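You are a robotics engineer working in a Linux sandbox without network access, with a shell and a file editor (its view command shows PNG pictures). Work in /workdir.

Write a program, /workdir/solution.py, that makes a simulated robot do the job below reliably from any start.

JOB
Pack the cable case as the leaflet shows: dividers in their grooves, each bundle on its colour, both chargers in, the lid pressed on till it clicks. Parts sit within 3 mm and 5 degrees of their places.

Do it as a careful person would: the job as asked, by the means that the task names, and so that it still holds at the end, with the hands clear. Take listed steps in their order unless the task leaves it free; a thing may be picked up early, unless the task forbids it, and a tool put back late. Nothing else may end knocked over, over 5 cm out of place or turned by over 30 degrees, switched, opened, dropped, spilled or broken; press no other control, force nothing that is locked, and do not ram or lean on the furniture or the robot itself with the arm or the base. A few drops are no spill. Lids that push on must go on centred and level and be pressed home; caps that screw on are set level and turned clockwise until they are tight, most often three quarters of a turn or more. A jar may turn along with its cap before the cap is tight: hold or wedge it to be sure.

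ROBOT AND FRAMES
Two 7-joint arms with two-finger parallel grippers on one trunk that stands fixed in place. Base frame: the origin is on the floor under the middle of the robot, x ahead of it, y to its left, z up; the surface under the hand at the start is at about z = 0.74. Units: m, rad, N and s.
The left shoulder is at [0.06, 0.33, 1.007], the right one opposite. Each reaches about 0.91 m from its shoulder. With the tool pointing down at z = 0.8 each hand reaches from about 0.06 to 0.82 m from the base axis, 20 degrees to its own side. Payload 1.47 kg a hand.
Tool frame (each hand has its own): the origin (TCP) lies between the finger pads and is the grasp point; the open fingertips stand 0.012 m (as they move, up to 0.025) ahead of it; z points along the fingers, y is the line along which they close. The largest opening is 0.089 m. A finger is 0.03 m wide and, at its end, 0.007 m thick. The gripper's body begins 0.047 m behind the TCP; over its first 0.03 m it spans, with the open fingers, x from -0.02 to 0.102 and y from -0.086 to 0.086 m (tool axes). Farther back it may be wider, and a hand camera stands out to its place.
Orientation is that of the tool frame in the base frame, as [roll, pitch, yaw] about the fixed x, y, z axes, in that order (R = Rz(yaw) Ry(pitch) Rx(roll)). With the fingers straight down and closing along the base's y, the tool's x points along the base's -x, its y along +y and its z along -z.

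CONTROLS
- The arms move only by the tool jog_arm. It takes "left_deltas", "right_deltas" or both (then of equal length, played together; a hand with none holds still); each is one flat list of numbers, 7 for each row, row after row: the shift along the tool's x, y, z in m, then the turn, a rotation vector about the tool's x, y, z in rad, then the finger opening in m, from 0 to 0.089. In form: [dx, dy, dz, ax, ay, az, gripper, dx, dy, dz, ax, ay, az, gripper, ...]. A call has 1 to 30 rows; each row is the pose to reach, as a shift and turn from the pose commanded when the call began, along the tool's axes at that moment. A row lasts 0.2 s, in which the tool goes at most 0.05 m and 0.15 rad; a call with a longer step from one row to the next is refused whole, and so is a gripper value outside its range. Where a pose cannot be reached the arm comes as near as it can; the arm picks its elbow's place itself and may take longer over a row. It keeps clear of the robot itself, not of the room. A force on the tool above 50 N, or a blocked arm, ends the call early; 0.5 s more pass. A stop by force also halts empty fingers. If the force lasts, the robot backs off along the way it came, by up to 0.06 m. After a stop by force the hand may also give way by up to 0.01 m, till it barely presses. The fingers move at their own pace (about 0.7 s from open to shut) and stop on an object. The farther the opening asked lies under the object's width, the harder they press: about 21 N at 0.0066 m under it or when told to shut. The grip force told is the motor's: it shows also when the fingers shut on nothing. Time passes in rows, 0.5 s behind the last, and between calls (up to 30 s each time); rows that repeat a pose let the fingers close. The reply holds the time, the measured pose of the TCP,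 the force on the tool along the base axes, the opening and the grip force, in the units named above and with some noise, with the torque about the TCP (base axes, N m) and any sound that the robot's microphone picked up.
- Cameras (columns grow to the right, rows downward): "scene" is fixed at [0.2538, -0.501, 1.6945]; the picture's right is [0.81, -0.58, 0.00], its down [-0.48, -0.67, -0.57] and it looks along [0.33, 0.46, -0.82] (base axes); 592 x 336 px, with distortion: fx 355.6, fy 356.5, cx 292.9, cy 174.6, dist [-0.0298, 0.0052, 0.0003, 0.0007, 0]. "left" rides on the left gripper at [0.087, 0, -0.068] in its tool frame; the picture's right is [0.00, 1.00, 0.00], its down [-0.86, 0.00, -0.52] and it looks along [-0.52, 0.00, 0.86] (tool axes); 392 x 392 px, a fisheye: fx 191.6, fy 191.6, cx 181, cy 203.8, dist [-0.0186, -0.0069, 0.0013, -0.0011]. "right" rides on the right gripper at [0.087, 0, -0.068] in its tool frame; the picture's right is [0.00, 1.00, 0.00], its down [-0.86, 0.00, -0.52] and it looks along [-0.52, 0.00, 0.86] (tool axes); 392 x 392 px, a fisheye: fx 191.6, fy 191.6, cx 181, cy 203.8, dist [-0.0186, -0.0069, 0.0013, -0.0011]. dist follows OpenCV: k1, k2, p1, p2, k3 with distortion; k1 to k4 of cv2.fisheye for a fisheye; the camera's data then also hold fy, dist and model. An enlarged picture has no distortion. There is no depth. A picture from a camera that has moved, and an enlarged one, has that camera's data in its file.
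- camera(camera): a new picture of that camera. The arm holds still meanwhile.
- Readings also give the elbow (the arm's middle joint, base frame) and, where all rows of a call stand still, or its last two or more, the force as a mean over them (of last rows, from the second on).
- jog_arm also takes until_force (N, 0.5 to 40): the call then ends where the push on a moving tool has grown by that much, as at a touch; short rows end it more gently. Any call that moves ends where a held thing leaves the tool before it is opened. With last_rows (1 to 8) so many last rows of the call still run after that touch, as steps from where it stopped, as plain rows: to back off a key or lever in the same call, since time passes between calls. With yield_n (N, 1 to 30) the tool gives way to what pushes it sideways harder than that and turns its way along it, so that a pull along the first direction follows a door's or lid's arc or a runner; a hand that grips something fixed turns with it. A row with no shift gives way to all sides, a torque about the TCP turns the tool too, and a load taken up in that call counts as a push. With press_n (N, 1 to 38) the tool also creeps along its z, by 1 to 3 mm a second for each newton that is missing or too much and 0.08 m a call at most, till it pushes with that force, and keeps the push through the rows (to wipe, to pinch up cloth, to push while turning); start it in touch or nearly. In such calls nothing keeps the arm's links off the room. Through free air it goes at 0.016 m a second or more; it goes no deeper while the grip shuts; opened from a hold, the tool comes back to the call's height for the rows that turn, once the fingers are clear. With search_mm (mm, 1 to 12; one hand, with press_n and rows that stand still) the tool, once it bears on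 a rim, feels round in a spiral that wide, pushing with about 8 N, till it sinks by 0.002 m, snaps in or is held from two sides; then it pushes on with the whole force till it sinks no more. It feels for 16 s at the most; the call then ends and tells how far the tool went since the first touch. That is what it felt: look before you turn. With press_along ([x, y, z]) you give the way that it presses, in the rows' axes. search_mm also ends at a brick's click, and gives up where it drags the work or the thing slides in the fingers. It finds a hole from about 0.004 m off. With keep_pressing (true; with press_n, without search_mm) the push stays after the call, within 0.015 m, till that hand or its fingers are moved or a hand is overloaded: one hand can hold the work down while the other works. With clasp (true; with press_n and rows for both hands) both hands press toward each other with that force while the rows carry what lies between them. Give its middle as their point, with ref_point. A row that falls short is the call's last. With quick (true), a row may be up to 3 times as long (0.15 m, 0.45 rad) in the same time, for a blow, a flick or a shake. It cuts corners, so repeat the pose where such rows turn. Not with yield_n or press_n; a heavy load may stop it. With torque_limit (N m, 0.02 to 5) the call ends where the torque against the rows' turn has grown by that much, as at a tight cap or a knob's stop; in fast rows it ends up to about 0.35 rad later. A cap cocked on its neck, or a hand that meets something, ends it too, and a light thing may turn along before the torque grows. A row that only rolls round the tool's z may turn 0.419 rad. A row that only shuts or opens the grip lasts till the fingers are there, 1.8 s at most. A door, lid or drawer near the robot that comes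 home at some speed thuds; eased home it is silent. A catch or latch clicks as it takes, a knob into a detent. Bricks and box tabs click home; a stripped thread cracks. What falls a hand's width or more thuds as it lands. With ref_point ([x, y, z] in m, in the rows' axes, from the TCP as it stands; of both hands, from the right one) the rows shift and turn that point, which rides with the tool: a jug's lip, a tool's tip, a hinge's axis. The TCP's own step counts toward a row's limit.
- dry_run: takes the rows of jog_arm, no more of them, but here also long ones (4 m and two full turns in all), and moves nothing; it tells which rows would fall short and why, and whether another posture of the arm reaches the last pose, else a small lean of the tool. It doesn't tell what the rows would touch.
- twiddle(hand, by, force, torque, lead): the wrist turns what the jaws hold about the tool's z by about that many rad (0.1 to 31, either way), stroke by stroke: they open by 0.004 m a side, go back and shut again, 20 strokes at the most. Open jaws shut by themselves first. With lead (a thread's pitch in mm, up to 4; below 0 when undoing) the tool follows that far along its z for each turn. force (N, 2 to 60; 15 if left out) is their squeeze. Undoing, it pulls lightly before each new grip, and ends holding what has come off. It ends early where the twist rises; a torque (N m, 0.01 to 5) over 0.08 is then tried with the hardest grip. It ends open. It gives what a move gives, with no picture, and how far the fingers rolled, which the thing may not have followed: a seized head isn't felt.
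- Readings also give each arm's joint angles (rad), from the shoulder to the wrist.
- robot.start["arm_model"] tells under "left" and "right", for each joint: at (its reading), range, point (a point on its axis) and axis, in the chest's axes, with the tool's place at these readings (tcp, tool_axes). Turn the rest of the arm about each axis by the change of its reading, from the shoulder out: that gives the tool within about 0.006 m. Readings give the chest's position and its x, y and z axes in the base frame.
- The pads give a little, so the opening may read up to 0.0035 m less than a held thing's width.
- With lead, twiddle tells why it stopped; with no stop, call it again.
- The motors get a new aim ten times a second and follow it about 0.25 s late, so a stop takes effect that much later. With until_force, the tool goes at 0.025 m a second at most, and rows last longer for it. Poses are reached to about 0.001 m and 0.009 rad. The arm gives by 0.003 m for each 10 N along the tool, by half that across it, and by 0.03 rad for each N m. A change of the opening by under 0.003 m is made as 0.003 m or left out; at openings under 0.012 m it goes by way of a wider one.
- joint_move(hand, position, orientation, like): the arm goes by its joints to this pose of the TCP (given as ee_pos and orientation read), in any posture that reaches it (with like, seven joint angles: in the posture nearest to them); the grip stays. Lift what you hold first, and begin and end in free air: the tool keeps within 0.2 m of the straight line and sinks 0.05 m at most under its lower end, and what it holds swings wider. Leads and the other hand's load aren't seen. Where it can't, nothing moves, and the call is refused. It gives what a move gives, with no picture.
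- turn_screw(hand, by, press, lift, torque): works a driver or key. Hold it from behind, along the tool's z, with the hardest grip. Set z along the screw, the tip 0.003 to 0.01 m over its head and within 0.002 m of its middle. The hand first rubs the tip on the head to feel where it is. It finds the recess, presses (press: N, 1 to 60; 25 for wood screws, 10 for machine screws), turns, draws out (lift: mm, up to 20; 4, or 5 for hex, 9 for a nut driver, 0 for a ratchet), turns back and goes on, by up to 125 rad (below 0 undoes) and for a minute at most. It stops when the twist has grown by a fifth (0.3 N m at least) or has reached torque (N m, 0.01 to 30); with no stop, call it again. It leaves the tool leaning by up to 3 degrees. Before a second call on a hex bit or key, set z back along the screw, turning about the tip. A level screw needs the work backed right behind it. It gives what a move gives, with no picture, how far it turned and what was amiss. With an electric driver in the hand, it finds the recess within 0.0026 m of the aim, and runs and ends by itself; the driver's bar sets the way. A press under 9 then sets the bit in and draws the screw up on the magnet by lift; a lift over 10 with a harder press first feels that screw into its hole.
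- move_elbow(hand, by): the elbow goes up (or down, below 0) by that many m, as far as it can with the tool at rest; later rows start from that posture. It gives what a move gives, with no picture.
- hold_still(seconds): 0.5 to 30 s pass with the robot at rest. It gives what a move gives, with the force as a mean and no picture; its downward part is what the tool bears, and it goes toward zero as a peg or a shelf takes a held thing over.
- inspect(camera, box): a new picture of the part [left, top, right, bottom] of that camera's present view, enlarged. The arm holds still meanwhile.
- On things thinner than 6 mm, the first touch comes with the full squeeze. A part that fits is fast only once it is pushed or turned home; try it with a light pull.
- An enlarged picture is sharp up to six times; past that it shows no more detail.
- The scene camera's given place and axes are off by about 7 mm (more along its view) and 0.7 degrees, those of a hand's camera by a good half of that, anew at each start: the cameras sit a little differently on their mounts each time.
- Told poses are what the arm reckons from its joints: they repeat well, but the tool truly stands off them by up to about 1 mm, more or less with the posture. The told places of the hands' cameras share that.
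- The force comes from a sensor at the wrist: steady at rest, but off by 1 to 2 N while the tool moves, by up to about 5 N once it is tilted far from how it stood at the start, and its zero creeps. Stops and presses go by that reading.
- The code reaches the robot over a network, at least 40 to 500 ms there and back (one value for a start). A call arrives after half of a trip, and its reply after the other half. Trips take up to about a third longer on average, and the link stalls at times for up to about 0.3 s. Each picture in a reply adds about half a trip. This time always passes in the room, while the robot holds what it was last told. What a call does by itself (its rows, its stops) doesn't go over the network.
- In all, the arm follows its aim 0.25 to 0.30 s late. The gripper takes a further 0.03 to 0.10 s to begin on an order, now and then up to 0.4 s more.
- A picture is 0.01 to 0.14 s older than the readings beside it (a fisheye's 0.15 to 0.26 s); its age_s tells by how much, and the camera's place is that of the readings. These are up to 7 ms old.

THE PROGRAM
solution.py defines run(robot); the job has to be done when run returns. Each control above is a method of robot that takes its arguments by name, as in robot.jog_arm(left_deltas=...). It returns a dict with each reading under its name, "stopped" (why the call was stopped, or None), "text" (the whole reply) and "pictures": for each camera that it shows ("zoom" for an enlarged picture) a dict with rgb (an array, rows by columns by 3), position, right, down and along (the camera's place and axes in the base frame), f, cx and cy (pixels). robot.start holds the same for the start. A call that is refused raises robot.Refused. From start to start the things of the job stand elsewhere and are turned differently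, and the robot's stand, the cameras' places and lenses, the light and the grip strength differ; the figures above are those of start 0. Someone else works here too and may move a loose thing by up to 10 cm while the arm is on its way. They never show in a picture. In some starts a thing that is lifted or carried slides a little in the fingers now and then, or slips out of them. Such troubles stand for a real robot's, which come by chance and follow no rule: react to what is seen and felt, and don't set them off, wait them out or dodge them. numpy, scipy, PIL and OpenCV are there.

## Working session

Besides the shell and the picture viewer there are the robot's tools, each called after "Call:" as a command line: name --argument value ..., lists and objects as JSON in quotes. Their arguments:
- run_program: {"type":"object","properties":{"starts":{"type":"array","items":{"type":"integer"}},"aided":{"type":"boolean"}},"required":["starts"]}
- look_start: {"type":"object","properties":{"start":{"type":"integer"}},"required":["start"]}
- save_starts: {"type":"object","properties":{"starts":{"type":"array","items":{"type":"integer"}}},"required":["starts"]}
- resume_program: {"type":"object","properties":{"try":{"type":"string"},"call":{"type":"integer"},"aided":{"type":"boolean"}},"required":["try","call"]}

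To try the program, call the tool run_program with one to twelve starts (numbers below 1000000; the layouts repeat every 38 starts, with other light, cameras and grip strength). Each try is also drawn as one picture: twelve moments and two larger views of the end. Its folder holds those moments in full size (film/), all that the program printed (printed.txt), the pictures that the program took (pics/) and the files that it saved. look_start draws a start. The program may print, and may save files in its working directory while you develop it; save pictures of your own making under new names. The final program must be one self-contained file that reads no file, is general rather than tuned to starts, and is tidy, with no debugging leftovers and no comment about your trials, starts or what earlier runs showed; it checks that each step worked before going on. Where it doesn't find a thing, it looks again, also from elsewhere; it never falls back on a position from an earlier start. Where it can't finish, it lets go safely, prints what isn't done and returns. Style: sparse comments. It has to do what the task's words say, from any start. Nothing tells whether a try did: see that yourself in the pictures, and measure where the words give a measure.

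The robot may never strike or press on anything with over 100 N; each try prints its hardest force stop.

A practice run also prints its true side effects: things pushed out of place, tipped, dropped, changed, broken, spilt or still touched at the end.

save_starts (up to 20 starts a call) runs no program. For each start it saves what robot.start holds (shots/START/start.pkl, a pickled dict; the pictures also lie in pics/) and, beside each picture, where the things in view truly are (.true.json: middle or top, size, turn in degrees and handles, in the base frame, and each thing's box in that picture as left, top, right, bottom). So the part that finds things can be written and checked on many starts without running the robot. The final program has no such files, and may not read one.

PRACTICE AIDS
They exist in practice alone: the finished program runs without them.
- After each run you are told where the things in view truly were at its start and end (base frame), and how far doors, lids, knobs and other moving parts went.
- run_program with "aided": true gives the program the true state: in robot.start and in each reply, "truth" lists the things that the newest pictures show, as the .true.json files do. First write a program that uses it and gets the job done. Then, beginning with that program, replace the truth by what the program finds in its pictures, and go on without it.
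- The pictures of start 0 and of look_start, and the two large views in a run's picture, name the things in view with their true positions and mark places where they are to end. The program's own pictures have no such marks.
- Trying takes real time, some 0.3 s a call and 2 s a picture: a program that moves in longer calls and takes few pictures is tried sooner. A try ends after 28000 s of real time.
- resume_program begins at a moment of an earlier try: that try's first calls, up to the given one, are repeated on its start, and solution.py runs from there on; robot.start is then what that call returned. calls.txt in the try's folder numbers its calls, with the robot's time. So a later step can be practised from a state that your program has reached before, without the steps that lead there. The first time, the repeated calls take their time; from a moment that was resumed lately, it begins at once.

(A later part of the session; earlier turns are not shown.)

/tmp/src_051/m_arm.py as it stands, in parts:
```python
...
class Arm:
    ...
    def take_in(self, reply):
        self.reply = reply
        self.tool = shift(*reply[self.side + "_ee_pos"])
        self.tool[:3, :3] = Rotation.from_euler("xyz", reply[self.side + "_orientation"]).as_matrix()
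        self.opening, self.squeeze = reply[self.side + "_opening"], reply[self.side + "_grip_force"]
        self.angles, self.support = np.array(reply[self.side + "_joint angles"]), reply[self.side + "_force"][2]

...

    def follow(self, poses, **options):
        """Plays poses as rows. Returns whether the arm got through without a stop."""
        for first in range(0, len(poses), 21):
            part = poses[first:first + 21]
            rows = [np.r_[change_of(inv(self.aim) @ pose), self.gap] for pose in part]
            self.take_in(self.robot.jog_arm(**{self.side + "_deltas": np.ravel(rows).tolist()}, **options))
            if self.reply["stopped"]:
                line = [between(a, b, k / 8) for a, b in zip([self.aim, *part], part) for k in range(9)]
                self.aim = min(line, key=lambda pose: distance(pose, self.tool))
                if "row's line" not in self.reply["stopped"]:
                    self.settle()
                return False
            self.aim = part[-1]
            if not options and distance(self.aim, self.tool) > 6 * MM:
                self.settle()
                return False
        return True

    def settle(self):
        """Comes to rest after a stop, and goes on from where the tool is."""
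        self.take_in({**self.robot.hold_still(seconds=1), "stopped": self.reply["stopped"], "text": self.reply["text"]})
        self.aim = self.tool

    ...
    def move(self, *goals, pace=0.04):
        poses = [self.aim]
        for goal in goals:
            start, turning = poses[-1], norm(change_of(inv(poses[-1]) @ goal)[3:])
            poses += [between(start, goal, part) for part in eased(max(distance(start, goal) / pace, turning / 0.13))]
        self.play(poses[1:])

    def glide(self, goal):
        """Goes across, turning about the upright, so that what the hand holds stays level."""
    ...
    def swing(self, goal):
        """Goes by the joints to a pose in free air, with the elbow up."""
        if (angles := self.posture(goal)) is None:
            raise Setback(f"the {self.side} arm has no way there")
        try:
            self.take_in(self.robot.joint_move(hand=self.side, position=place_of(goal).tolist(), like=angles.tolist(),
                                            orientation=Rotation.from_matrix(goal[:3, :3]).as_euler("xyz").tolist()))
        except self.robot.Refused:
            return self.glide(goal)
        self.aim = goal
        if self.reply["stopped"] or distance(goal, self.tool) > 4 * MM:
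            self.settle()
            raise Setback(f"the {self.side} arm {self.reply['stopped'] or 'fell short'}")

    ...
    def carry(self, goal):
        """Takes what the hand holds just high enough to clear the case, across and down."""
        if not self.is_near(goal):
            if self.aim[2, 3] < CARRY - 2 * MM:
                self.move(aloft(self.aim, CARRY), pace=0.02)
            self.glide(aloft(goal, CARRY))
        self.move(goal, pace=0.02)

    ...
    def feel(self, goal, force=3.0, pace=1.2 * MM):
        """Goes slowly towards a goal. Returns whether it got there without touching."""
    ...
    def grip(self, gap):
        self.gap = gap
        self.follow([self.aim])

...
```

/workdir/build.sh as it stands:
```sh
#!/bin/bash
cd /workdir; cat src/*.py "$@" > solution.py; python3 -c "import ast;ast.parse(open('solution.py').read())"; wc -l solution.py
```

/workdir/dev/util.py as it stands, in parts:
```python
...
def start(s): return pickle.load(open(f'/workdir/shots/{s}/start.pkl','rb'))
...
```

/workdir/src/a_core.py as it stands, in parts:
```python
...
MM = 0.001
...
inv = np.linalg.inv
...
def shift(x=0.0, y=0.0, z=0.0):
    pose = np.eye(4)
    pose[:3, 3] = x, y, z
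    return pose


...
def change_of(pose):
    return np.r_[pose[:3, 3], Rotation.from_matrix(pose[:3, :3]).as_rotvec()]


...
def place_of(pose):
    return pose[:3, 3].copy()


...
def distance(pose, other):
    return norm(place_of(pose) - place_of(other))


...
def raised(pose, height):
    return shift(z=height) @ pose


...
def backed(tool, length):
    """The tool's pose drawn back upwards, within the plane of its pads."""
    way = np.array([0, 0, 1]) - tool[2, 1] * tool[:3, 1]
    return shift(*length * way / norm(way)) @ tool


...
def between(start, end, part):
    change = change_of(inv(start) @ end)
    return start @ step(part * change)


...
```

```bash
cd /workdir && cat src/q_pack.py src/z_run.py
```

```text
# The job.

HELD = (3 * MM, 0.5 * MM, 1.5 * MM, 0.004, 0.03, 0.01)
FACES = Jaws(0.016, 0.0015, 0.0045)
EDGES, EDGES_ASKEW = Jaws(0.042, 0.026, 0.034), Jaws(0.042, 0.0015, 0.034, slack=0.011)
PLUG, WAIST, COIL = Jaws(0.021, 0.0095, 0.013), Jaws(0.038, 0.015, 0.033), Jaws(0.048, 0.015, 0.036)
COIL_ASKEW, BODY_ASKEW = Jaws(0.052, 0.006, 0.04, slack=0.02), Jaws(0.06, 0.018, 0.056, slack=0.018)
SIDES, SIDES_ASKEW = Jaws(0.046, 0.034, 0.038), Jaws(0.052, 0.034, 0.043)
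HANDLE, HANDLE_ASKEW = Jaws(0.034, 0.014, 0.018, load=3.2), Jaws(0.046, 0.014, 0.023, slack=0.025, load=3.2)


class Packer(Bench):
    """The steps of the leaflet."""

    def set_divider(self, groove):
        seat = shift(0, GROOVES[groove], FLOOR)
        if self.setbacks:
            self.find_case(self.nearest(place_of(self.case))[0])
        if not (self.setbacks and self.is_seated(raised(seat, DIVIDER_TOP))):
            self.insert_divider(self.take_divider(seat))
            if not self.is_seated(raised(seat, DIVIDER_TOP)):
                raise Setback("the divider is not down in its grooves")
        self.outline, self.cross_walls = case_outline(range(groove, 4)), np.r_[CROSS_WALLS, GROOVES[groove:]]

    def examine_divider(self, box):
        with suppress(OutOfReach):
            divider = measure_divider(self.stereo(place_of(box), 0.1, box[:3, 1]), box, self.beside)
            if divider is not None and not is_wall(inv(self.case) @ divider, self.cross_walls, 6 * MM):
                return divider
        return None

    def loose_dividers(self):
        """Yields the dividers that lie on the case, then those that stand on the board, then the others."""
        for chart in self.survey((0.05, -0.275), 34 * MM, MM):
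            blobs = list(divider_blobs(chart, self.beside(chart)))
            if self.is_over_case(chart.pose, 0):
                yield from (self.examine_divider(box) for box, _, _ in blobs if self.is_over_case(box, 0.025)
                            and not is_wall(inv(self.case) @ box, 0.95 * self.cross_walls, 16 * MM))
            else:
                blobs = [blob for blob in blobs if not self.is_over_case(blob[0], 0.008)]
                yield from (pose for pose in standing_dividers(chart, blobs) if (inv(self.origin) @ pose)[0, 3] > -0.07)
                yield from (self.examine_divider(box) for box, _, _ in blobs)

    def take_divider(self, seat):
        def sight(arm, pose):
            return sight_divider(arm.look(apply(pose, (0.03, 0, DIVIDER_TOP)), 0.06), pose, 10 * MM)

        for divider in self.loose_dividers():
            if divider is None:
                continue
            if tilt_of(divider) > 40 * DEG:
                return self.pick_up_divider(divider, seat)
            if grasp := self.plan(Grasp(divider @ end, hold, seat @ way, FACES)
                                  for hold in pinches(shift(-0.004, 0, 0.013), (0,), (15, 22, 8, 30, 0))
                                  for end in HALF_TURNS for way in HALF_TURNS):
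                self.take(grasp, sight)
                return grasp
        raise Setback("no divider was found")

    def pick_up_divider(self, divider, seat):
        """Lays a fallen divider across the charger bay, where one hand can take it deep by its edges and hold
        it out to the other."""
        def by_edges(x, yaw, lean=0, roll=0):
            return pinch(shift(x * MM, 0, -0.01), yaw, lean * DEG, roll * DEG, DIVIDER_TOP)

        plate = divider @ inv(upright_of(divider))
        flatter = turn(x=np.clip(roll_of(plate), -20 * DEG, 20 * DEG) - roll_of(plate))
        spots = sorted(range(-60, 61, 10), key=lambda x: self.clutter(plate @ by_edges(x, 0), EDGES.gap) + abs(x) / 500)
        holds = [flatter @ by_edges(*how) for how in itertools.product(spots, (0, np.pi), (0, 10), (0, 5, -5))]
        shelf = self.case @ level((0, -0.103, RIM + 1.7 * MM), np.pi / 2)
        shelf = self.set_aside(plate, holds, EDGES_ASKEW, (shelf @ way for way in HALF_TURNS))
        places = [*itertools.islice(self.free_places(), 4), self.origin @ level((-0.15, 0, -8 * MM), np.pi / 2)]
        if (divider := self.examine_divider(shelf)) is not None and tilt_of(divider) > 85 * DEG:
            plate = divider @ inv(upright_of(divider))
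            ends = [plate @ end for end in HALF_TURNS if not self.meets_case(plate @ end @ by_edges(-48, np.pi), 0.04)]
            pairs = ((Grasp(end @ upright, inv(upright) @ by_edges(-48, np.pi), inv(self.case) @ end @ upright, EDGES),
                      Grasp(place, pinch(shift(0.006, 0, 0.013), 0, 15 * DEG), seat @ way, FACES))
                     for place, end, upright, way in itertools.product(places, ends, UPRIGHTS, HALF_TURNS))
            if grasp := self.turn_over(pairs):
                return grasp
        raise Setback("the fallen divider could not be stood up")

    def insert_divider(self, grasp):
        """Puts the end under the camera into its groove, swings the other end in and lowers both."""
        arm, slope, depth = grasp.arm, 4.5 * DEG, 5.5 * MM

        def pose(sunk, tilt, along, side=0.0, swing=0.0):
            corner = self.case @ grasp.seat @ shift(DIVIDER_END + along, side, RIM - FLOOR - sunk)
            return corner @ turn(z=-swing / (2 * DIVIDER_END)) @ turn(y=tilt) @ shift(-DIVIDER_END) @ grasp.hold

        self.hover(arm, inv(self.case) @ pose(-0.012, slope, 0))
        view = arm.look(apply(grasp.carried, (0.045, 0, DIVIDER_TOP)), 0.04)
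        if (seen := sight_divider(view, grasp.carried, 8 * MM)) is None:
            raise Setback("the divider was not seen in the fingers")
        seen = fit([view], seen, divider_outline, (0.2 * MM, MM, 0, 0.002, 0, 0.01), np.array([1.5, 1, 0.8]) * MM)[0]
        grasp.hold, unloaded = inv(seen) @ arm.tool, arm.support
        side = self.probe(arm, lambda side: [pose(sunk, slope, -1.2 * MM, side) for sunk in (-3 * MM, depth)],
                          np.array([0, 0.5, -0.5, 0.1, 1, -1, -0.2, 1.5, -1.5]) * MM)
        tilt = 3.3 * DEG
        for attempt, swing in enumerate(np.array([0, 0.9, -0.9, 1.8, -1.8, 0.9, -0.9, 2.7, -2.7]) * MM):
            along = min(0.2 + 0.25 * attempt, 1.2) * MM
            arm.follow([pose(depth, tilt, along, side, swing)])
            if arm.support < unloaded + 2 and arm.feel(pose(depth, 0, along, side, swing), force=2.5):
                if arm.support < unloaded + 1.2:
                    break
            tilt = tilt_of(arm.aim @ inv(grasp.hold)) + (arm.support - unloaded - 2.5) * 0.15 * DEG
        else:
            raise Setback("the divider did not find its second groove")
        floor = raised(arm.aim, depth - (RIM - FLOOR))
        arm.feel(raised(floor, 4 * MM), force=6, pace=2.5 * MM)
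        arm.feel(raised(floor, -3 * MM), force=6)
        self.release(0.014)
        arm.rise(0.046)

    def lay_bundle(self, colour, laid=False):
        self.known = [rectangle(-0.06, 0.06, LANES[colour] - 0.018, LANES[colour] + 0.018, FLOOR)]
        if self.setbacks:
            self.find_case(self.nearest(place_of(self.case))[0])
        if not ((laid or self.setbacks) and self.lies_in_lane(colour)):
            self.lower_bundle(self.take_bundle(colour), colour)
        self.centre_bundle(colour)

    def examine_lane(self, colour):
        seat, views = shift(0, LANES[colour], FLOOR), []
        middle = apply(seat, (-0.003, 0, 0.018))
        self.use(arm := self.nearest(apply(self.case, middle))[0])
        arm.gap = 0.0
        above = inv(self.case) @ arm.vantage(apply(self.case, middle), 0.15, 11 * DEG)
        self.hover(arm, shift(y=0.033) @ above)
        views.append(arm.look(apply(self.case, middle), 0.066))
        arm.move(self.case @ shift(y=-0.033) @ above)
        views.append(arm.look(apply(self.case, middle), 0.066))
        return bundle_in_lane(views, self.case @ seat, colour)

    def lies_in_lane(self, colour):
        """Whether a bundle is upright in its lane; one that is felt on its side there is first rolled off the wall."""
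        if self.examine_lane(colour) is not None:
            return True
        for side in (1, -1) if self.fallen else ():
            spot = shift(0.005, LANES[colour] + 0.011 * side, 0.03)
            arm, height = self.poke(pinches(spot, (0, np.pi), (0, 8)), 3, beyond=3 * MM)
            if on_side := -1.8 * MM < height < 4.5 * MM:
                arm.drag(shift(*-0.022 * side * self.case[:3, 1]) @ arm.aim, 3)
            arm.rise(0.035)
            if on_side:
                return self.examine_lane(colour) is not None
        return False

    def examine_bundle(self, colour, centre):
        """A last grip that met the plug's flat sides tells that the bundle lies on its side."""
        return measure_bundle(self.stereo(centre, 0.08), colour, centre, self.off_limits, 5 * MM < self.width < 9 * MM)

    def take_bundle(self, colour):
        seat, tip = shift(0, LANES[colour], FLOOR), TIPS[colour]

        def by_plug(bundle):
            """Only the fingers' lower corners take the plug, so that they fit into the lane."""
            for lean in np.array([30, 25, 35, 20, 40]) * DEG:
                corner = tip[0] - 0.7 * MM + 0.02 * (lean - 30 * DEG)
                hold = pinch(shift(corner + 0.015 * np.cos(lean), 0.85 * tip[1], tip[2] - 5.9 * MM), 0, lean)
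                yield Grasp(bundle, hold, seat, PLUG)

        def by_loop(x):
            return pinch(shift(x, 0, 0.006), np.pi * (x < 0), width=0.03)

        def sight(arm, pose):
            points = apply(pose, [tip, FAR[colour], (0, 0, 0.014)])
            view = arm.look(points[2], 0.072)
            if (trace := trace_bundle(view, colour, points[2], self.off_limits)) is None:
                return None
            plug, far_loop = at_height(view, trace[0], points[0, 2]), at_height(view, trace[2], points[1, 2])
            seen = bundle_pose(colour, plug, far_loop, pose)
            return seen if distance(seen, pose) < 6 * MM else None

        def confirm(arm, pose):
            centre = apply(pose, (0, 0, 0.014))
            chart = Chart(arm.look(centre, 0.072), shift(*centre), 0.1, 0.1, 0.7 * MM)
            return first(pose for _, box in bundle_blobs(chart, colour, self.off_limits(chart))
                         if distance(box, chart.pose) < 0.011 and abs(box[:3, 0] @ pose[:3, 0]) > 0.97)

        def boxes(chart, shortest=35 * MM):
            return (box for _, box in bundle_blobs(chart, colour, self.off_limits(chart), shortest))

        charts = self.survey((0.08, 0.31), 16 * MM, 1.3 * MM) if self.setbacks % 3 < 2 else ()
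        bundle = first(self.examine_bundle(colour, place_of(box)) for chart in charts for box in boxes(chart, 75 * MM))
        if bundle is None:
            place = self.fish((0.08, 0.31), boxes, COIL_ASKEW, (0, 0.025, -0.025))
            bundle = self.examine_bundle(colour, place_of(place))
        elif (way := self.draw_away(bundle @ shift(z=0.014), (-0.045, 0, 0.035)))[:3, 3].any():
            bundle = self.examine_bundle(colour, apply(way @ bundle, (0, 0, 0.014)))
        for _ in range(4):
            if bundle is None:
                raise Setback(f"the {COLOURS[colour]} bundle was not made out")
            if tilt_of(bundle) < 45 * DEG and (grasp := self.plan(by_plug(bundle))):
                self.take(grasp, sight)
                return grasp
            places = list(itertools.islice((place for place in self.free_places() if self.plan(by_plug(place))), 6))
            topside = shift(z=0.014) @ turn(x=-roll_of(bundle)) @ shift(z=-0.014)
            pairs = ((Grasp(bundle, topside @ by_loop(giving), inv(self.case) @ spot @ inv(topside), COIL),
                      Grasp(place, by_loop(taking), inv(self.case) @ place, COIL))
                     for giving, taking in ((0.036, -0.022), (-0.024, 0.034))
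                     for spot in places[:2] for place in places)
            if tilt_of(bundle) > 45 * DEG and (grasp := self.turn_over(pairs, confirm)):
                self.put_down(place := grasp.thing)
            else:
                holds = [topside @ hold for x in (0.0055, 0.034, -0.024)
                         for hold in pinches(shift(x, 0, 0.007), (0, np.pi), (0, 10, 20, 30), ROLLS)]
                place = self.set_aside(bundle, holds, WAIST, (place @ inv(topside) for place in places), confirm)
            bundle = self.examine_bundle(colour, apply(place, (0, 0, 0.014)))
        raise Setback("the bundle does not come to lie well")

    def lower_bundle(self, grasp, colour):
        arm, tip = grasp.arm, TIPS[colour]
        beside = LANES[colour] + 0.092 * np.sign(arm.shoulder[1])
        arm.carry(self.case @ shift(0, beside if beside < 0.15 else 0.215, RIM + 0.014) @ grasp.hold)
        carried = grasp.carried
        view = arm.look(apply(carried, (0, 0, 0.015)), 0.068)
        chart = Chart(view, carried @ shift(z=0.015), 0.08, 0.04, 0.7 * MM)
        blob, _ = next(bundle_blobs(chart, colour, ~chart.within(carried, 0.075, 0.032)), (None, None))
        if blob is None:
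            raise Setback("the bundle was not seen in the fingers")
        seen = bundle_pose(colour, apply(carried, tip), chart.middle(blob & (chart.x > 2 * MM)))
        hold = inv(seen) @ arm.tool
        corner, back = apply(hold, [(-0.015, 0, 0.025), (-0.015, 0, 0.008)])
        squeeze = corner[1] - np.clip(corner[1], -0.8 * MM, 0.8 * MM)
        goal = (grasp.seat @ shift(0.015 + np.clip(-0.063 - back[0], 0, 2 * MM), 0, 0.5 * MM)
                @ turn(z=squeeze / 0.063) @ shift(-0.015) @ hold)
        self.hover(arm, raised(goal, 0.046))
        self.probe(arm, lambda offset: [self.case @ shift(*offset, z) @ goal for z in (0.036, 0.009)],
                   np.array([(0, 0), (0.8, 0), (0.5, 0.8), (0.5, -0.8), (1.6, 0)]) * MM)
        arm.feel(raised(arm.aim, -0.009), force=6)
        self.release(arm.opening + 2.6 * MM)
        arm.rise(0.016, pace=4 * MM)
        arm.gap = 0.03
        arm.rise(0.03)

    def centre_bundle(self, colour):
        """Looks at a bundle in its lane and, where it is rolled or off its place, corrects that with the fingertips."""
        seat = shift(0, LANES[colour], FLOOR)
        for leeway in np.array([1.8, 1.8, 2, 2, 2.2, 2.4, 2.6]) * MM:
            if (error := self.examine_lane(colour)) is None:
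                raise Setback("the bundle is not in its lane")
            middle, yaw, roll = apply(error, (0, 0, 0.015)) * (1, 1, 0), yaw_of(error), roll_of(error)
            loop = apply(error, FAR[colour])
            if abs(roll) > 7 * DEG:
                spot = shift(loop[0] + 0.013, np.clip(loop[1] + 0.009 * np.sign(roll), -0.007, 0.007),
                             STRANDS[colour, int(roll < 0)])
                arm, _ = self.poke(pinches(seat @ spot, (0,), (20, 30)), 4, beyond=0.6 * MM)
            elif norm(middle) > leeway or abs(yaw) > 3.8 * DEG:
                spot = shift(loop[0] - 0.007, np.clip(loop[1], -3 * MM, 3 * MM), 0.023)
                arm, _ = self.poke(pinches(seat @ spot, (0, np.pi), (0, 8)), 3, gap=0.01)
                home = self.case @ seat @ turn(z=-yaw) @ shift(*-middle) @ inv(self.case @ seat)
                arm.drag(home @ arm.aim, 4)
            else:
                return
            arm.rise(0.035)
        raise Setback("the bundle does not stay on its place")

    def seat_charger(self, pocket):
        seat = shift(0, BAY, FLOOR) @ HALF_TURNS[pocket] @ shift(-0.0393)
        if self.setbacks:
            self.find_case(self.nearest(place_of(self.case))[0])
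        if not (self.setbacks and self.centre_charger(seat)):
            self.lower_charger(self.take_charger(seat))
            if not self.is_seated(raised(seat, CHARGER_TOP)):
                raise Setback("the charger is not down in its pocket")
        self.known = [apply(seat, CHARGER + 3 * MM * np.sign(CHARGER))]

    def examine_charger(self, centre):
        return measure_charger(self.stereo(centre, 0.06), centre, self.off_limits)

    def centre_charger(self, seat):
        """Drags a charger that lies at its pocket onto its place. Returns whether one is down there."""
        for _ in range(5):
            if (charger := self.examine_charger(apply(self.case @ seat, (0, 0, 0.016)))) is None:
                break
            error = inv(self.case @ seat) @ charger
            middle, yaw = apply(error, (0, 0, CHARGER_TOP / 2)) * (1, 1, 0), yaw_of(error)
            if norm(middle) > 0.025 or abs(yaw) > 50 * DEG or error[2, 3] > 0.012:
                return False
            if norm(middle) < 1.8 * MM and abs(yaw) < 3 * DEG and tilt_of(error) < 5 * DEG:
                break
            top = apply(error, (0, 0, CHARGER_TOP)) - np.clip(middle, -6 * MM, 6 * MM)
            arm, _ = self.poke(pinches(seat @ shift(*top), (0, np.pi), (0, 8)), 4, gap=0.012)
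            home = self.case @ seat @ turn(z=-yaw) @ shift(*-middle) @ inv(self.case @ seat)
            arm.drag(home @ arm.aim, 6)
            arm.rise(0.035)
            self.find_case(arm)
        return self.is_seated(raised(seat, CHARGER_TOP))

    def take_charger(self, seat):
        def holds(leans, rolls=(0,), x=0.001):
            return pinches(shift(x, 0, 0.012), (0, np.pi), leans, rolls, 0.036)

        def plan(charger, leans=(0, 10, 20)):
            return self.plan(Grasp(charger, hold, seat, SIDES) for hold in holds(leans))

        def sight(arm, pose):
            view = arm.look(apply(pose, (0, 0, 0.012)), 0.05)
            return refine(view, pose, charger_outline, 7 * MM, (3 * MM, 3 * MM, MM, 0.03, 0.03, 0.05), 0.6)

        def boxes(chart, leeway=8 * MM):
            return charger_blobs(chart, self.off_limits(chart), leeway)

        charts = self.survey((0.05, -0.275), 16 * MM, 1.5 * MM) if self.setbacks % 3 < 2 else ()
        charger = first(self.examine_charger(place_of(box)) for chart in charts for box in boxes(chart, 0))
        if charger is None:
            place = self.fish((0.05, -0.275), boxes, BODY_ASKEW, (0, 0.012, -0.012))
            if self.width < CHARGER_TOP + 4 * MM:
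                place = self.topple(place)
            charger = self.examine_charger(place_of(place))
        elif (way := self.draw_away(charger @ shift(z=0.012), (0,)))[:3, 3].any():
            charger = self.examine_charger(apply(way @ charger, (0, 0, 0.016)))
        for _ in range(3):
            if charger is None:
                raise Setback("the charger was not made out")
            if grasp := plan(charger):
                self.take(grasp, sight)
                return grasp
            askew = [hold for x in (0.001, 0.016, -0.014) for hold in holds((0, 10, 20, 30), ROLLS, x)]
            places = (place for place in self.free_places() if plan(place, (0,)))
            place = self.set_aside(charger, askew, SIDES_ASKEW, places, sight)
            charger = self.examine_charger(apply(place, (0, 0, 0.016)))
        raise Setback("the charger does not come to lie well")

    def topple(self, place):
        """Pushes over a charger that stands on edge. Returns where it falls."""
        for arm, way, lean in itertools.product(self.nearest(place_of(place)), HALF_TURNS, (0, 15 * DEG, 30 * DEG)):
            forward = np.sign(place[0, 1]) * -place[:3, 1]
            end = pinch(raised(place @ way, 0.014), 0, lean)
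            start = shift(*-0.034 * forward) @ end
            if arm.reaches(start, end):
                self.use(arm)
                arm.gap = 0.0
                arm.travel(raised(start, 0.03))
                if arm.feel(start, pace=2.5 * MM):
                    arm.feel(end, force=6, pace=2.5 * MM)
                arm.rise(0.04)
                return shift(*forward * 0.03) @ place
        raise Setback("the charger lies out of reach")

    def lower_charger(self, grasp):
        arm = grasp.arm
        self.hover(arm, raised(grasp.seat @ grasp.hold, 0.04))
        view = arm.look(apply(grasp.carried, (0, 0, 0.012)), 0.045)
        seen = refine(view, grasp.carried, charger_outline, 2 * MM, HELD, 0.5)
        if seen is None:
            raise Setback("the charger was not seen in the fingers")
        grasp.hold = inv(seen) @ arm.tool
        goal = self.case @ grasp.seat @ grasp.hold
        arm.move(raised(goal, 0.036))
        arm.feel(raised(goal, 0.021), pace=3 * MM)
        offsets = [(0, 0), (0, 0.6), (0, -0.6), (0.8, 0), (-0.8, 0), (0.8, 1), (-0.8, -1), (0.8, -1), (-0.8, 1)]
        self.probe(arm, lambda offset: [shift(*offset, z) @ goal for z in (0.02, 3 * MM)], np.array(offsets) * MM)
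        arm.feel(raised(arm.aim, -7 * MM), force=4)
        width = arm.opening
        for slack in (1.7, 2.0, 2.3):
            arm.grip(0.0)
            arm.grip(width + slack * MM)
            if arm.squeeze < 1.5:
                break
        self.grasp = None
        arm.rise(0.016, pace=3 * MM)
        arm.gap = 0.046
        arm.rise(0.03)

    def take_lid(self):
        seat, handle = shift(z=RIM) @ turn(z=np.pi / 2), shift(z=LID_TOP + 2 * MM)

        def plan(lid, leans=(10, 0, 20, 30)):
            ways = [way for way in HALF_TURNS if lid[:3, 0] @ (self.case @ seat @ way)[:3, 0] > -0.1]
            return self.plan(Grasp(lid @ end, hold, seat @ way @ end, HANDLE)
                             for hold in pinches(handle, (0,), leans) for end in HALF_TURNS for way in ways)

        def sight(arm, pose):
            view = arm.look()
            seen = refine(view, raised(pose, arm.height - pose[2, 3]), lid_outline, 10 * MM, LYING, 0.5)
            return seen if seen is not None and fit([view], seen, lid_ends, (0,) * 6, [1.5 * MM])[2] > 0.25 else None

        if self.setbacks:
            with suppress(Setback):
                self.find_case(self.nearest(place_of(self.case))[0])
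        for _ in range(3):
            lid = first(spot_lid(chart, self.beside(chart) | over_case(chart, self.case), self.case)
                        for chart in self.survey((0.15, 0), 20 * MM, 2 * MM))
            if lid is None:
                raise Setback("the lid was not found")
            lies_flat = lid[2, 3] < self.case[2, 3] + 2 * MM
            if lies_flat and (grasp := plan(lid)):
                self.take(grasp, sight)
                return grasp
            way = turn(z=np.sign(lid[:3, 0] @ self.case[:3, 1]) * np.pi / 2)
            places = (self.origin @ shift(0.166, y) @ way for y in (0, 0.11, -0.11, 0.16, -0.16))
            self.set_aside(lid, pinches(handle, (0, np.pi), (10, 0, 20, 30, 40), ROLLS), HANDLE_ASKEW,
                           (place for place in places if plan(place, (10, 20))), sight if lies_flat else None)
        raise Setback("the lid does not come to lie well")

    def fit_lid(self):
        """Hooks the lid over one corner of the case, lays it down and presses. Returns whether it clicked."""
        grasp = self.take_lid()
        arm = grasp.arm
        arm.move(raised(grasp.tool, 0.012))
        seen = refine(arm.look(), grasp.carried, lid_outline, 2 * MM, (3 * MM, MM, MM, 0.05, 0.01, 0.01), 0.45)
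        if seen is None:
            raise Setback("the lid was not seen in the fingers")
        grasp.hold = inv(seen) @ arm.tool

        def pose(sunk, tilt, gap):
            corner = grasp.seat @ shift(*LID_HALF + gap, -sunk)
            return corner @ turn(-3 * DEG * tilt, 1.2 * DEG * tilt) @ shift(*-LID_HALF) @ grasp.hold

        self.hover(arm, pose(-0.025, 0, 0))
        depth = 4.5 * MM
        self.probe(arm, lambda gap: [self.case @ pose(sunk, 1, gap) for sunk in (-4 * MM, depth)], (2.5 * MM, 4 * MM))
        self.probe(arm, lambda gap: [self.case @ pose(depth, tilt, gap) for tilt in (1, 0)],
                   np.array([-1.2, -2, -3]) * MM, force=4)
        top = arm.aim
        for travel in (0.012, 0.02, 0.028):
            arm.feel(raised(top, -travel), force=35, pace=2 * MM)
            if clicked := arm.heard_click():
                break
        arm.follow([arm.tool])
        self.release(HANDLE.gap)
        arm.rise(0.06)
        return clicked

    def press_lid(self):
        for y in (0.06, -0.06, 0.12, -0.12):
            arm, _ = self.poke(touches(shift(0, y, RIM + 4 * MM)), 36, beyond=0.012)
            clicked = arm.heard_click()
            arm.rise(0.07)
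            if clicked:
                return
        raise Setback("the lid did not click")

    def review(self):
        """Where something has fallen, it may have shifted the bundles."""
        if self.fallen:
            for colour in range(5):
                self.persist(self.lay_bundle, colour, True)
        self.known, self.fallen = [], False

    def pack_dividers(self):
        for groove in reversed(range(4)):
            self.persist(self.set_divider, groove)
        self.outline, self.fallen = case_outline(range(4), patches=False), False

    def pack_bundles(self):
        for colour in reversed(range(5)):
            self.persist(self.lay_bundle, colour)
        self.review()

    def pack_chargers(self):
        for pocket in range(2):
            self.persist(self.seat_charger, pocket)
        self.review()

    def close_lid(self):
        if not self.persist(self.fit_lid):
            self.persist(self.press_lid, tries=2)

    def pack(self):
        steps = {"finding the case": self.prepare, "the dividers": self.pack_dividers, "the bundles": self.pack_bundles,
                 "the chargers": self.pack_chargers, "the lid": self.close_lid}
        for done, action in enumerate(steps.values()):
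            try:
                action()
            except (Setback, self.robot.Refused) as trouble:
                print(f"Not done: {', '.join(list(steps)[done:])} ({trouble}).")
                break
        for arm in self.arms:
            with suppress(Setback, self.robot.Refused):
                arm.travel(arm.home)


def run(robot):
    Packer(robot).pack()
```

```bash
cd /workdir && cat runs/051_start102/printed.txt | head -20; ls dev; cat dev/x9.py dev/x10.py 2>/dev/null | head -80; for r in 052 053 054; do echo == $r; head -c 1500 runs/${r}_start102/printed.txt; done; cat /tmp/chk.py
```

```text
calibrate: the views of the case disagree
lay_bundle: the left arm fell short
c1.py
e1.py
e10.py
e11.py
e2.py
e3.py
e4.py
e5.py
e6.py
e7.py
e8.py
e9.py
geo.pkl
geo.py
kin.py
leaf.py
load.py
mont.py
rec.py
resume.py
run.py
t_case.py
tr.sh
util.py
x1.py
x10.py
x11.py
x12.py
x2.py
x3.py
x4.py
x5.py
x6.py
x7.py
x8.py
x9.py
xlib.py
def MAIN(job, R):
    budget = {}
    def fault(stack, at):
        near = abs(at[0]) < 0.05 and -0.135 < at[1] < -0.1
        if budget['n'] > 0 and near and at[2] > 0.03 and not {'set_aside', 'turn_over', 'recover'} & set(stack) and R.rng.random() < 0.8:
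            budget['n'] -= 1; return 'drop'
    def attempt(n, kind, action, *a):
        budget['n'], R.kind = n, kind
        try: return job.persist(action, *a, tries=5 + 2 * n)
        except Setback as e: print('FAILED', kind, a)
    global note
    def note(*a):
        if a[0] == 'charger':
            t = min(R.things('travel charger'), key=lambda t: abs(t['centre'][1] - job.case[1, 3] - BAY) + abs(t['centre'][0] - job.case[0, 3] - R.px))
            print('   ', R.n, *a, 'true', ((apply(inv(job.case), t['centre']) - (R.px, BAY, 0.0153)) * 1000).round(1), t['yaw'], t['tilt'])
        elif a[0] == 'poke': print('   ', *a)
    job.prepare(); R.fault = fault
    for pocket in range(2):
        R.px = (-0.031, 0.031)[pocket]; attempt(2, 'charger', job.seat_charger, pocket)
def MAIN(job, R):
    budget = {}
    def fault(stack, at):
        near = abs(at[0]) < 0.08 and budget['zone'][0] < at[1] < budget['zone'][1]
        if budget['n'] > 0 and near and at[2] > 0.03 and not {'set_aside', 'turn_over', 'recover'} & set(stack):
            budget['n'] -= 1; return 'drop'
    def forced(zone):
        lower = job.lower_bundle
        def lower_bundle(grasp, colour):
            if budget['n'] > 0:
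                y = R.rng.uniform(*zone); budget['zone'] = (y - 0.004, y + 0.004)
                goal = job.case @ shift(R.rng.uniform(-0.015, 0.015), y, RIM + 0.022) @ turn(z=R.rng.normal() * 0.08) @ grasp.hold
                budget['n'] = 0; grasp.arm.carry(goal); budget['n'] = 1
                grasp.arm.move(raised(goal, 0.001))
            return lower(grasp, colour)
        return lower_bundle
    global note
    def note(*a):
        if a[0] == 'side': print('   ', R.n, *a)
    job.prepare(); job.pack_dividers(); R.fault = fault; R.kind = 'bundle'
    for colour in (4, 3, 2):
        zone = (0.158, 0.175) if R.rng.random() < 0.6 else tuple(LANES[colour] + R.rng.choice([-1, 1]) * np.array([0.012, 0.02]))
        job.__dict__.pop('lower_bundle', None); job.lower_bundle = forced(sorted(zone)); budget['zone'] = (9, 9); budget['n'] = 1
        job.persist(job.lay_bundle, colour, tries=5)
== 052
hold_still 730.9 [0.5081, 0.279, 0.8348] [3.136, -0.511, -0.08] q [0.155, 0.038, -0.187, 2.67, -0.721, -0.098, 0.627] F [0.0, 0.3, -0.2] None []
[[-3.054 -2.025 -3.054 -0.052 -3.054 -1.658 -3.054]
 [ 3.054  2.059  3.054  3.159  3.054  3.107  3.054]] [0.06  0.33  1.007]
model [-0.002  0.031 -0.005  2.686 -0.569 -0.096  0.491] [ 0.145  0.181 -0.003  2.71   0.094 -0.261 -0.036]
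jog_arm 735.1 [0.508, 0.279, 0.7947] [-3.14, -0.51, -0.075] q [0.862, 0.328, -0.96, 2.59, -1.068, -0.346, 1.047] F [0.3, 0.8, -0.1] None []
jog_arm 736.2 [0.508, 0.2791, 0.7946] [-3.14, -0.51, -0.077] q [0.862, 0.328, -0.96, 2.59, -1.068, -0.346, 1.047] F [0.2, 0.7, 0.1] None []
jog_arm 738.4 [0.507, 0.2782, 0.8392] [-3.138, -0.51, -0.081] q [0.213, 0.017, -0.232, 2.676, -0.698, -0.077, 0.611] F [-0.4, -0.6, -1.4] None []
== 053
clock: 737.4
left_ee_pos: [0.5118, 0.2823, 0.8452]
left_orientation: [3.141, -0.525, -0.07]
left_force: [3.5, 3.8, 3.8]
left_torque: [-0.32, 0.41, -0.22]
left_opening: 0.0112
left_grip_force: 28.2
left_joint angles: [0.204, 0.012, -0.234, 2.667, -0.707, -0.079, 0.621]
left_elbow: [0.116, 0.331, 1.2989]
right_ee_pos: [0.3296, -0.3297, 0.98]
right_orientation: [-3.14, -0.002, 0.002]
right_force: [0.3, 0.7, 0.6]
right_torque: [-0.07, 0.08, -0.01]
right_opening: 0.0
right_grip_force: 22.4
right_joint angles: [0.003, -0.728, -0.002, 2.618, 0.0, 1.25, 0.0]
right_elbow: [-0.0961, -0.3311, 1.2612]
left joints allow a turn about the tool's z of: [3.84, -2.618]
chest position: [-0.0002, 0.0003, 1.0072]
chest axes: [[1.0, 0.0, 0.0004], [0.0, 1.0, -0.0002], [-0.0004, 0.0002, 1.0]]
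[0.5056, 0.2983, 0.8498] [-3.138, -0.536, -0.04] [0.208, -0.01, -0.293, 2.672, -0.84, -0.077, 0.728] [4.1, 11.4, 5.0]
== 054
open 738.5 [0.508, 0.279, 0.8404] [0.206, 0.017, -0.227, 2.674, -0.695, -0.079, 0.613] [0.6, 0.6, -0.3] 0.03 
hold 739.7 [0.5076, 0.2787, 0.84] [0.206, 0.017, -0.225, 2.674, -0.695, -0.079, 0.613] [0.6, 0.5, -0.3] 0.03 
hold 741.0 [0.5076, 0.2787, 0.84] [0.206, 0.017, -0.225, 2.674, -0.695, -0.079, 0.613] [0.6, 0.5, -0.3] 0.03 
hold 742.3 [0.5076, 0.2787, 0.84] [0.206, 0.017, -0.225, 2.674, -0.695, -0.079, 0.613] [0.6, 0.6, -0.2] 0.03 
hold 743.6 [0.5076, 0.2787, 0.84] [0.206, 0.017, -0.225, 2.674, -0.695, -0.079, 0.613] [0.6, 0.6, -0.2] 0.03 
hold 744.8 [0.5076, 0.2787, 0.84] [0.206, 0.017, -0.225, 2.674, -0.695, -0.079, 0.613] [0.5, 0.6, -0.2] 0.03 
hold 746.0 [0.5076, 0.2787, 0.84] [0.206, 0.017, -0.225, 2.674, -0.695, -0.079, 0.613] [0.6, 0.6, -0.3] 0.03 
hold 747.3 [0.5076, 0.2787, 0.84] [0.206, 0.017, -0.225, 2.674, -0.695, -0.079, 0.613] [0.6, 0.6, -0.3] 0.03 
hold 748.5 [0.5076, 0.2787, 0.84] [0.206, 0.017, -0.225, 2.674, -0.695, -0.079, 0.613] [0.6, 0.6, -0.3] 0.03 
up 750.1 [0.5057, 0.2783, 0.8839] [0.159, -0.15, -0.072, 2.704, -0.194, 0.077, 0.199] [0.0, 0.6, -0.2] 0.03 
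hold 751.4 [0.506, 0.2782, 0.8839] [0.157, -0.15, -0.07, 2.704, -0.195, 0.077, 0.201] [0.0, 0.5, -0.3] 0.03 
hold 752.6 [0.506, 0.2782, 0.8839] [0.157, -0.15, -0.07, 2.704, -0.195, 0.077, 0.201] [0.1, 0.5, -0.3] 0.03 
hold 753.8 [0.506, 0.2782, 0.8839] [0.157, -0.15, -0.07, 2.704, -0.195, 0.077, 0.201] [0.1, 0.5, -0.3] 0.03 
hold 755.1 [0.506, 0.2782, 0.8839] [0.157, -0.15, -0.07, 2.704, -0.195, 0.import numpy as np,sys
def check(name, case, div, bun, cha):
    """mm positions; case yaw from the line through the dividers, bundles and chargers"""
    G=-35.1+46*np.arange(4); Ln=-57.9+46*np.arange(5)
    div=np.array(sorted(div,key=lambda p:p[1]),float); cha=np.array(sorted(cha),float); bun=np.array(bun[::-1],float)
    A=np.array([(0,0)]*2+[(0,g) for g in G]+[(-31,-116.3),(31,-116.3)]); B=np.vstack([case,case,div,cha])
    a=A-A.mean(0); b=B-B.mean(0); t=np.arctan2((a[:,0]*b[:,1]-a[:,1]*b[:,0]).sum(),(a*b).sum()); R=np.array([[np.cos(t),-np.sin(t)],[np.sin(t),np.cos(t)]])
    o=np.mean(B[:6]-A[:6]@R.T,0); f=lambda P:(P-o)@R
    e=f(bun[:,:2])-np.c_[0*Ln,Ln]; c=f(cha)-A[6:]; d=f(div)-A[2:6]
    print(name,'yaw %.1f'%np.degrees(t),'bundles',' '.join('(%.1f,%.1f,%.0f°)'%(*x,y-np.degrees(t)) for x,y in zip(e,bun[:,2])),'| worst bundle %.1f charger %.1f divider %.1f'%tuple(np.linalg.norm(v,axis=1).max() for v in (e,c,d)))
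```

```bash
cd /workdir && python3 - <<'E'
p='src/m_arm.py'; s=open(p).read()
old=s[s.index("    def follow(self, poses, **options):"):s.index("    def settle(self):")]
new='''    def jog(self, poses, **options):
        rows = [np.r_[change_of(inv(self.aim) @ pose), self.gap] for pose in poses]
        self.take_in(self.robot.jog_arm(**{self.side + "_deltas": np.ravel(rows).tolist()}, **options))

    def follow(self, poses, **options):
        """Plays poses as rows. Returns whether the arm got through; one that ends off its aim rises clear."""
        for first in range(0, len(poses), 21):
            part = poses[first:first + 21]
            self.jog(part, **options)
            if self.reply["stopped"]:
                line = [between(a, b, k / 8) for a, b in zip([self.aim, *part], part) for k in range(9)]
                self.aim = min(line, key=lambda pose: distance(pose, self.tool))
                if "row's line" not in self.reply["stopped"]:
                    self.settle()
                return False
            self.aim = part[-1]
            if not options and distance(self.aim, self.tool) > 6 * MM:
                self.jog([raised(self.aim, height) for height in (0.015, 0.03, 0.045)])
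                self.settle()
                return False
        return True

'''
s=s.replace(old,new)
old2=s[s.index("        try:\n            self.take_in(self.robot.joint_move"):s.index("        except self.robot.Refused:\n            return self.glide(goal)")]
new2='''        orientation = Rotation.from_matrix(goal[:3, :3]).as_euler("xyz")
        try:
            self.take_in(self.robot.joint_move(hand=self.side, position=place_of(goal).tolist(),
                                               orientation=orientation.tolist(), like=angles.tolist()))
'''
s=s.replace(old2,new2)
open(p,'w').write(s)
E
diff /tmp/src_051/m_arm.py src/m_arm.py; cat dev/x12.py; cat dev/run.py; grep -n "jog_arm\|hold_still" runs/051_start102/calls.txt | sed -n 1,3p; grep -n -B3 -A8 "hold_still" runs/051_start102/calls.txt | cut -c1-200 | sed -n 1,60p
```

```text
92a93,96
>     def jog(self, poses, **options):
>         rows = [np.r_[change_of(inv(self.aim) @ pose), self.gap] for pose in poses]
>         self.take_in(self.robot.jog_arm(**{self.side + "_deltas": np.ravel(rows).tolist()}, **options))
> 
94c98
<         """Plays poses as rows. Returns whether the arm got through without a stop."""
---
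>         """Plays poses as rows. Returns whether the arm got through; one that ends off its aim rises clear."""
97,98c101
<             rows = [np.r_[change_of(inv(self.aim) @ pose), self.gap] for pose in part]
<             self.take_in(self.robot.jog_arm(**{self.side + "_deltas": np.ravel(rows).tolist()}, **options))
---
>             self.jog(part, **options)
106a110
>                 self.jog([raised(self.aim, height) for height in (0.015, 0.03, 0.045)])
152a157
>         orientation = Rotation.from_matrix(goal[:3, :3]).as_euler("xyz")
154,155c159,160
<             self.take_in(self.robot.joint_move(hand=self.side, position=place_of(goal).tolist(), like=angles.tolist(),
<                                             orientation=Rotation.from_matrix(goal[:3, :3]).as_euler("xyz").tolist()))
---
>             self.take_in(self.robot.joint_move(hand=self.side, position=place_of(goal).tolist(),
>                                                orientation=orientation.tolist(), like=angles.tolist()))
import pickle
class Spy:
    def __init__(s, r): s.r, s.Refused = r, r.Refused; s.start = pickle.load(open('/workdir/shots/46/start.pkl', 'rb'))
    def __getattr__(s, n): return getattr(s.r, n)
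def run(robot):
    base = shift(0.508, 0.279, 0.8397); base[:3, :3] = Rotation.from_euler('xyz', [-3.14, -0.51, -0.077]).as_matrix()
    arm = Arm(Spy(robot), 'left', lambda p: True); arm.take_in(robot.start); arm.aim = base; arm.gap = 0.0
    def go(goal):
        rows = [np.r_[change_of(inv(arm.aim) @ between(arm.aim, goal, p)), arm.gap] for p in [*eased(max(distance(arm.aim, goal) / 0.012, 2)), 1]]
        arm.take_in(robot.jog_arm(left_deltas=np.ravel(rows).tolist())); arm.aim = arm.tool if arm.reply['stopped'] else goal
    go(raised(base, 0.05))
    for dz, lean, yaw in [(0, 0, 0), (-12, 0, 0), (-6, 0, 0), (3, 0, 0), (6, 0, 0), (12, 0, 0), (20, 0, 0), (3, 5, 0), (3, -5, 0), (3, 10, 0), (3, -10, 0), (3, 0, 5), (3, 0, -5), (3, 0, 12), (3, 0, -12), (0, 0, 0)]:
        goal = twisted(raised(base, dz * MM) @ turn(y=lean * DEG), yaw * DEG)
        go(raised(goal, 0.04)); go(goal); errors = [distance(arm.tool, goal)]; q = arm.angles
        for _ in range(4):
            if errors[-1] > 0.008: break
            arm.take_in(robot.hold_still(seconds=0.5)); errors.append(distance(arm.tool, goal))
        print(dz, lean, yaw, q.round(2).tolist(), (np.array(errors) * 1000).round(1).tolist(), arm.opening)
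        go(raised(goal, 0.05))
class Watch(Recorder):
    """Logs the true state: slides in the hand, stops, results."""
    ref = seen = None
    def fault(s, stack, at): return None
    def __getattr__(s, name):
        inner = Recorder.__getattr__(s, name); inner_cam = Recorder.__getattr__(s, 'camera')
        def call(**kw):
            g = s.job.grasp if 'job' in s.__dict__ else None
            stack = [f.name for f in traceback.extract_stack()]
            if g and name == 'jog_arm' and ('glide' in stack or 'move' in stack) and g.arm.side + '_deltas' in kw:
                key = g.arm.side + '_deltas'; rows = np.reshape(kw[key], (-1, 7))
                k = s.rng.integers(0, max(len(rows) - 1, 1)); at = place_of(inv(s.job.case) @ g.arm.aim @ step(rows[k, :6]) @ inv(g.hold))
                if s.fault(stack, at) == 'drop':
                    rows = rows[:k + 3].copy(); rows[k:, 6] = min(g.arm.opening + 0.012, 0.08)
                    inner(**{key: rows.ravel().tolist()}); inner(**{key: [0] * 6 + [rows[-1, 6]]})
                    g.arm.take_in(inner(**{key: [0, 0, -0.03, 0, 0, 0, rows[-1, 6]] * 2}))
                    r = {**inner(**{key: [0.0] * 7}), 'stopped': 'the held thing left the tool'}
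                    t = min([t for t in inner_cam(camera='scene')['truth'] if s.kind in t['name']] or [dict(centre=(0, 0, 0), yaw=0, tilt=0)], key=lambda t: norm(t['centre'] - apply(s.job.case, at)))
                    print('  ## drop', s.n, s.kind, 'at', (at * 1000).round(0), '->', (apply(inv(s.job.case), t['centre']) * 1000).round(0), t['yaw'], t['tilt']); s.trace.write(f'{s.n} INJECTED DROP\n')
                    return r
            r = inner(**kw)
            if name in ('jog_arm', 'joint_move'):
                h = kw.get('hand') or ('left' if 'left_deltas' in kw else 'right')
                T = shift(*r[h + '_ee_pos']); T[:3, :3] = Rotation.from_euler('xyz', r[h + '_orientation']).as_matrix()
                heard = [l for l in r['text'].split('\n') if 'heard' in l]
                s.trace.write(f"{s.n} t{r['clock']} {[f.name for f in traceback.extract_stack()[:-1] if f.name not in ('follow','call','persist','pack','run','<module>')][-3:]} {h} {(apply(inv(s.job.case), place_of(T)) * 1000).round(1) if s.job.case is not None else ''} F{r[h + '_force']} el{r[h + '_elbow'][1]:.2f},{r[h + '_joint angles'][2]:.1f} op{r[h + '_opening']} g{r[h + '_grip_force']} {(r['stopped'] or '').replace('the force on the tool changed by as much as was asked','TOUCH').split(';')[0]} {heard or ''}\n")
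                if r['stopped'] and 'as much as was asked' not in r['stopped']: print('  #', s.n, r['stopped'][:90])
                extra = [l for l in r['text'].split('\n') if l.split(':')[0] not in r and 'heard' not in l and 'stopped' not in l]
                if extra: s.trace.write(f'      X {extra}\n')
                if heard and 'snap' not in heard[0]: print('  #', s.n, heard)
                if g and r.get('truth'):
                    c = apply(T @ inv(g.hold), (0, 0, 0.013)); t = min([t for t in r['truth'] if 'yaw' in t] or [dict(centre=(0,0,0),name='',yaw=0,tilt=0)], key=lambda t: norm(c - t['centre']) + (t['name'] in ('cable case', 'green work board')))
                    p = apply(inv(T), t['centre']) * 1000
                    s.trace.write(f"      {t['name']} in tool {p.round(1)} yaw {t['yaw']} tilt {t['tilt']}\n")
                    if s.ref is None or s.ref[0] is not g: s.ref = [g, p, 0]
                    s.ref[2] += 1
                    if norm(p - s.ref[1]) > 4.6:
                        if s.ref[2] > 1 and 'turn_over' not in stack and 'release' not in stack and not r['stopped']: print('  # slid', s.n, t['name'], (p - s.ref[1]).round(0), 'tilt', t['tilt'], 'op', r[h + '_opening'])
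                        s.ref[1] = p
            return r
        return call
def verdict(truth):
    """Errors of the parts from their places, in the true case's frame."""
    c = [t for t in truth if t['name'] == 'cable case']
    if not c: c = [t for t in truth if t['name'] == 'case lid']
    if not c: return 'no case'
    c = c[0]; yaw = (c['yaw'] + 180) % 180 - 90; C = level((*c['centre'][:2], 0.748), np.radians(yaw)); out = []
    for t in truth:
        if 'yaw' not in t: continue
        p = apply(inv(C), t['centre']) * 1000; a = t['yaw'] - yaw
        if abs(p[0]) > 75 or abs(p[1]) > 160: continue
        if t['name'] == 'case divider': d = p - (0, GROOVES[np.abs(GROOVES * 1000 - p[1]).argmin()] * 1000, 19.5); a = (a + 90) % 180 - 90
        elif t['name'] == 'cable bundle': d = p - (0, LANES[np.abs(LANES * 1000 - p[1]).argmin()] * 1000, 17)
        elif t['name'] == 'travel charger': d = p - (31 * np.sign(p[0]), BAY * 1000, 15.3); a = (a - 90 * np.sign(p[0]) + 180) % 360 - 180
        elif t['name'] == 'case lid': d = p - (0, 0, 43); a = a % 180 - 90
        else: continue
        out.append(f"{t['name'].split()[1][:3]}({d[0]:.0f},{d[1]:.0f},{d[2]:.0f},{a:.0f},t{t['tilt']})" + ('!!' if norm(d) > 2.9 or abs(a) > 4 or t['tilt'] > 4 else '') if norm(d) > 2.2 or abs(a) > 3 or t['tilt'] > 3 else '')
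    return f"{len(out)}: " + ' '.join(filter(None, out)).replace('-0,', '0,')
def note(*a): W.trace.write('   note ' + ' '.join(map(str, a)) + '\n')
def run(robot):
    global W
    W = R = Watch(robot); R.trace = open('trace.txt', 'w'); job = Packer(R); R.attach(job); R.rng = np.random.default_rng()
    probe = job.probe
    rec = job.recover
    def recover(*a):
        print('  # at', R.n); e = sys.exc_info()[1]
        if e and not isinstance(e, Setback): traceback.print_exc(limit=-2, file=sys.stdout)
        return rec(*a)
    job.recover = recover
    def counted(arm, stroke, offsets, force=3.0):
        n = R.n; r = probe(arm, stroke, offsets, force); R.trace.write(f'   probe {(R.n - n) // 2}\n'); R.probes.append((R.n - n) // 2); return r
    job.probe = counted; R.probes = []
    try: MAIN(job, R)
    except Setback as e: print('GAVE UP', e)
    finally:
        R.dump(); R.trace.close(); print('probes', ''.join(map(str, R.probes)))
        if R.last.get('truth'): print(verdict(R.r.camera(camera='scene')['truth']))
def MAIN(job, R): job.pack()
4:4 13.2 s jog_arm
7:7 17.8 s jog_arm
10:10 22.5 s jog_arm
434-434 733.6 s jog_arm
435-435 734.7 s jog_arm
436-436 737.4 s jog_arm
437:437 739.1 s hold_still
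438-438 739.9 s jog_arm
439:439 741.6 s hold_still
440-440 742.8 s jog_arm
441:441 744.6 s hold_still
442-442 745.7 s jog_arm
443-443 746.9 s jog_arm
444-444 748.9 s joint_move
445-445 750.3 s jog_arm
446-446 750.5 s camera
447-447 752.5 s joint_move
448-448 753.6 s jog_arm
449-449 753.9 s camera
```

```bash
cd /workdir && cat > dev/x13.py <<'E'
import pickle
class Spy:
    def __init__(s, r): s.r, s.Refused = r, r.Refused; s.start = pickle.load(open('/workdir/shots/46/start.pkl', 'rb'))
    def __getattr__(s, n): return getattr(s.r, n)
def run(robot):
    base = shift(0.508, 0.279, 0.8397); base[:3, :3] = Rotation.from_euler('xyz', [-3.14, -0.51, -0.077]).as_matrix()
    arm = Arm(Spy(robot), 'left', lambda p: True); arm.take_in(robot.start); arm.aim = base; arm.gap = 0.0
    def say(t): print(t, arm.reply['clock'], place_of(arm.tool).round(4).tolist(), 'err %.1f' % (distance(arm.tool, arm.aim) * 1000), arm.reply['left_force'], arm.opening, arm.reply['stopped'])
    say('start')
    arm.jog([raised(arm.aim, height) for height in (0.015, 0.03, 0.045)]); arm.aim = raised(arm.aim, 0.045); say('up')
    arm.settle(); say('settled')
    low = backed(base, -0.045)
    try:
        arm.carry(raised(low, 0.025)); say('carried')
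        arm.feel(raised(low, -4 * MM), pace=1.5 * MM); say('felt')
        arm.grip(0.021); say('open')
        arm.move(backed(arm.aim, 0.05), pace=0.015); say('back')
    except Setback as e: say(str(e))
E
./build.sh dev/x13.py
```

```text
2023 solution.py
```

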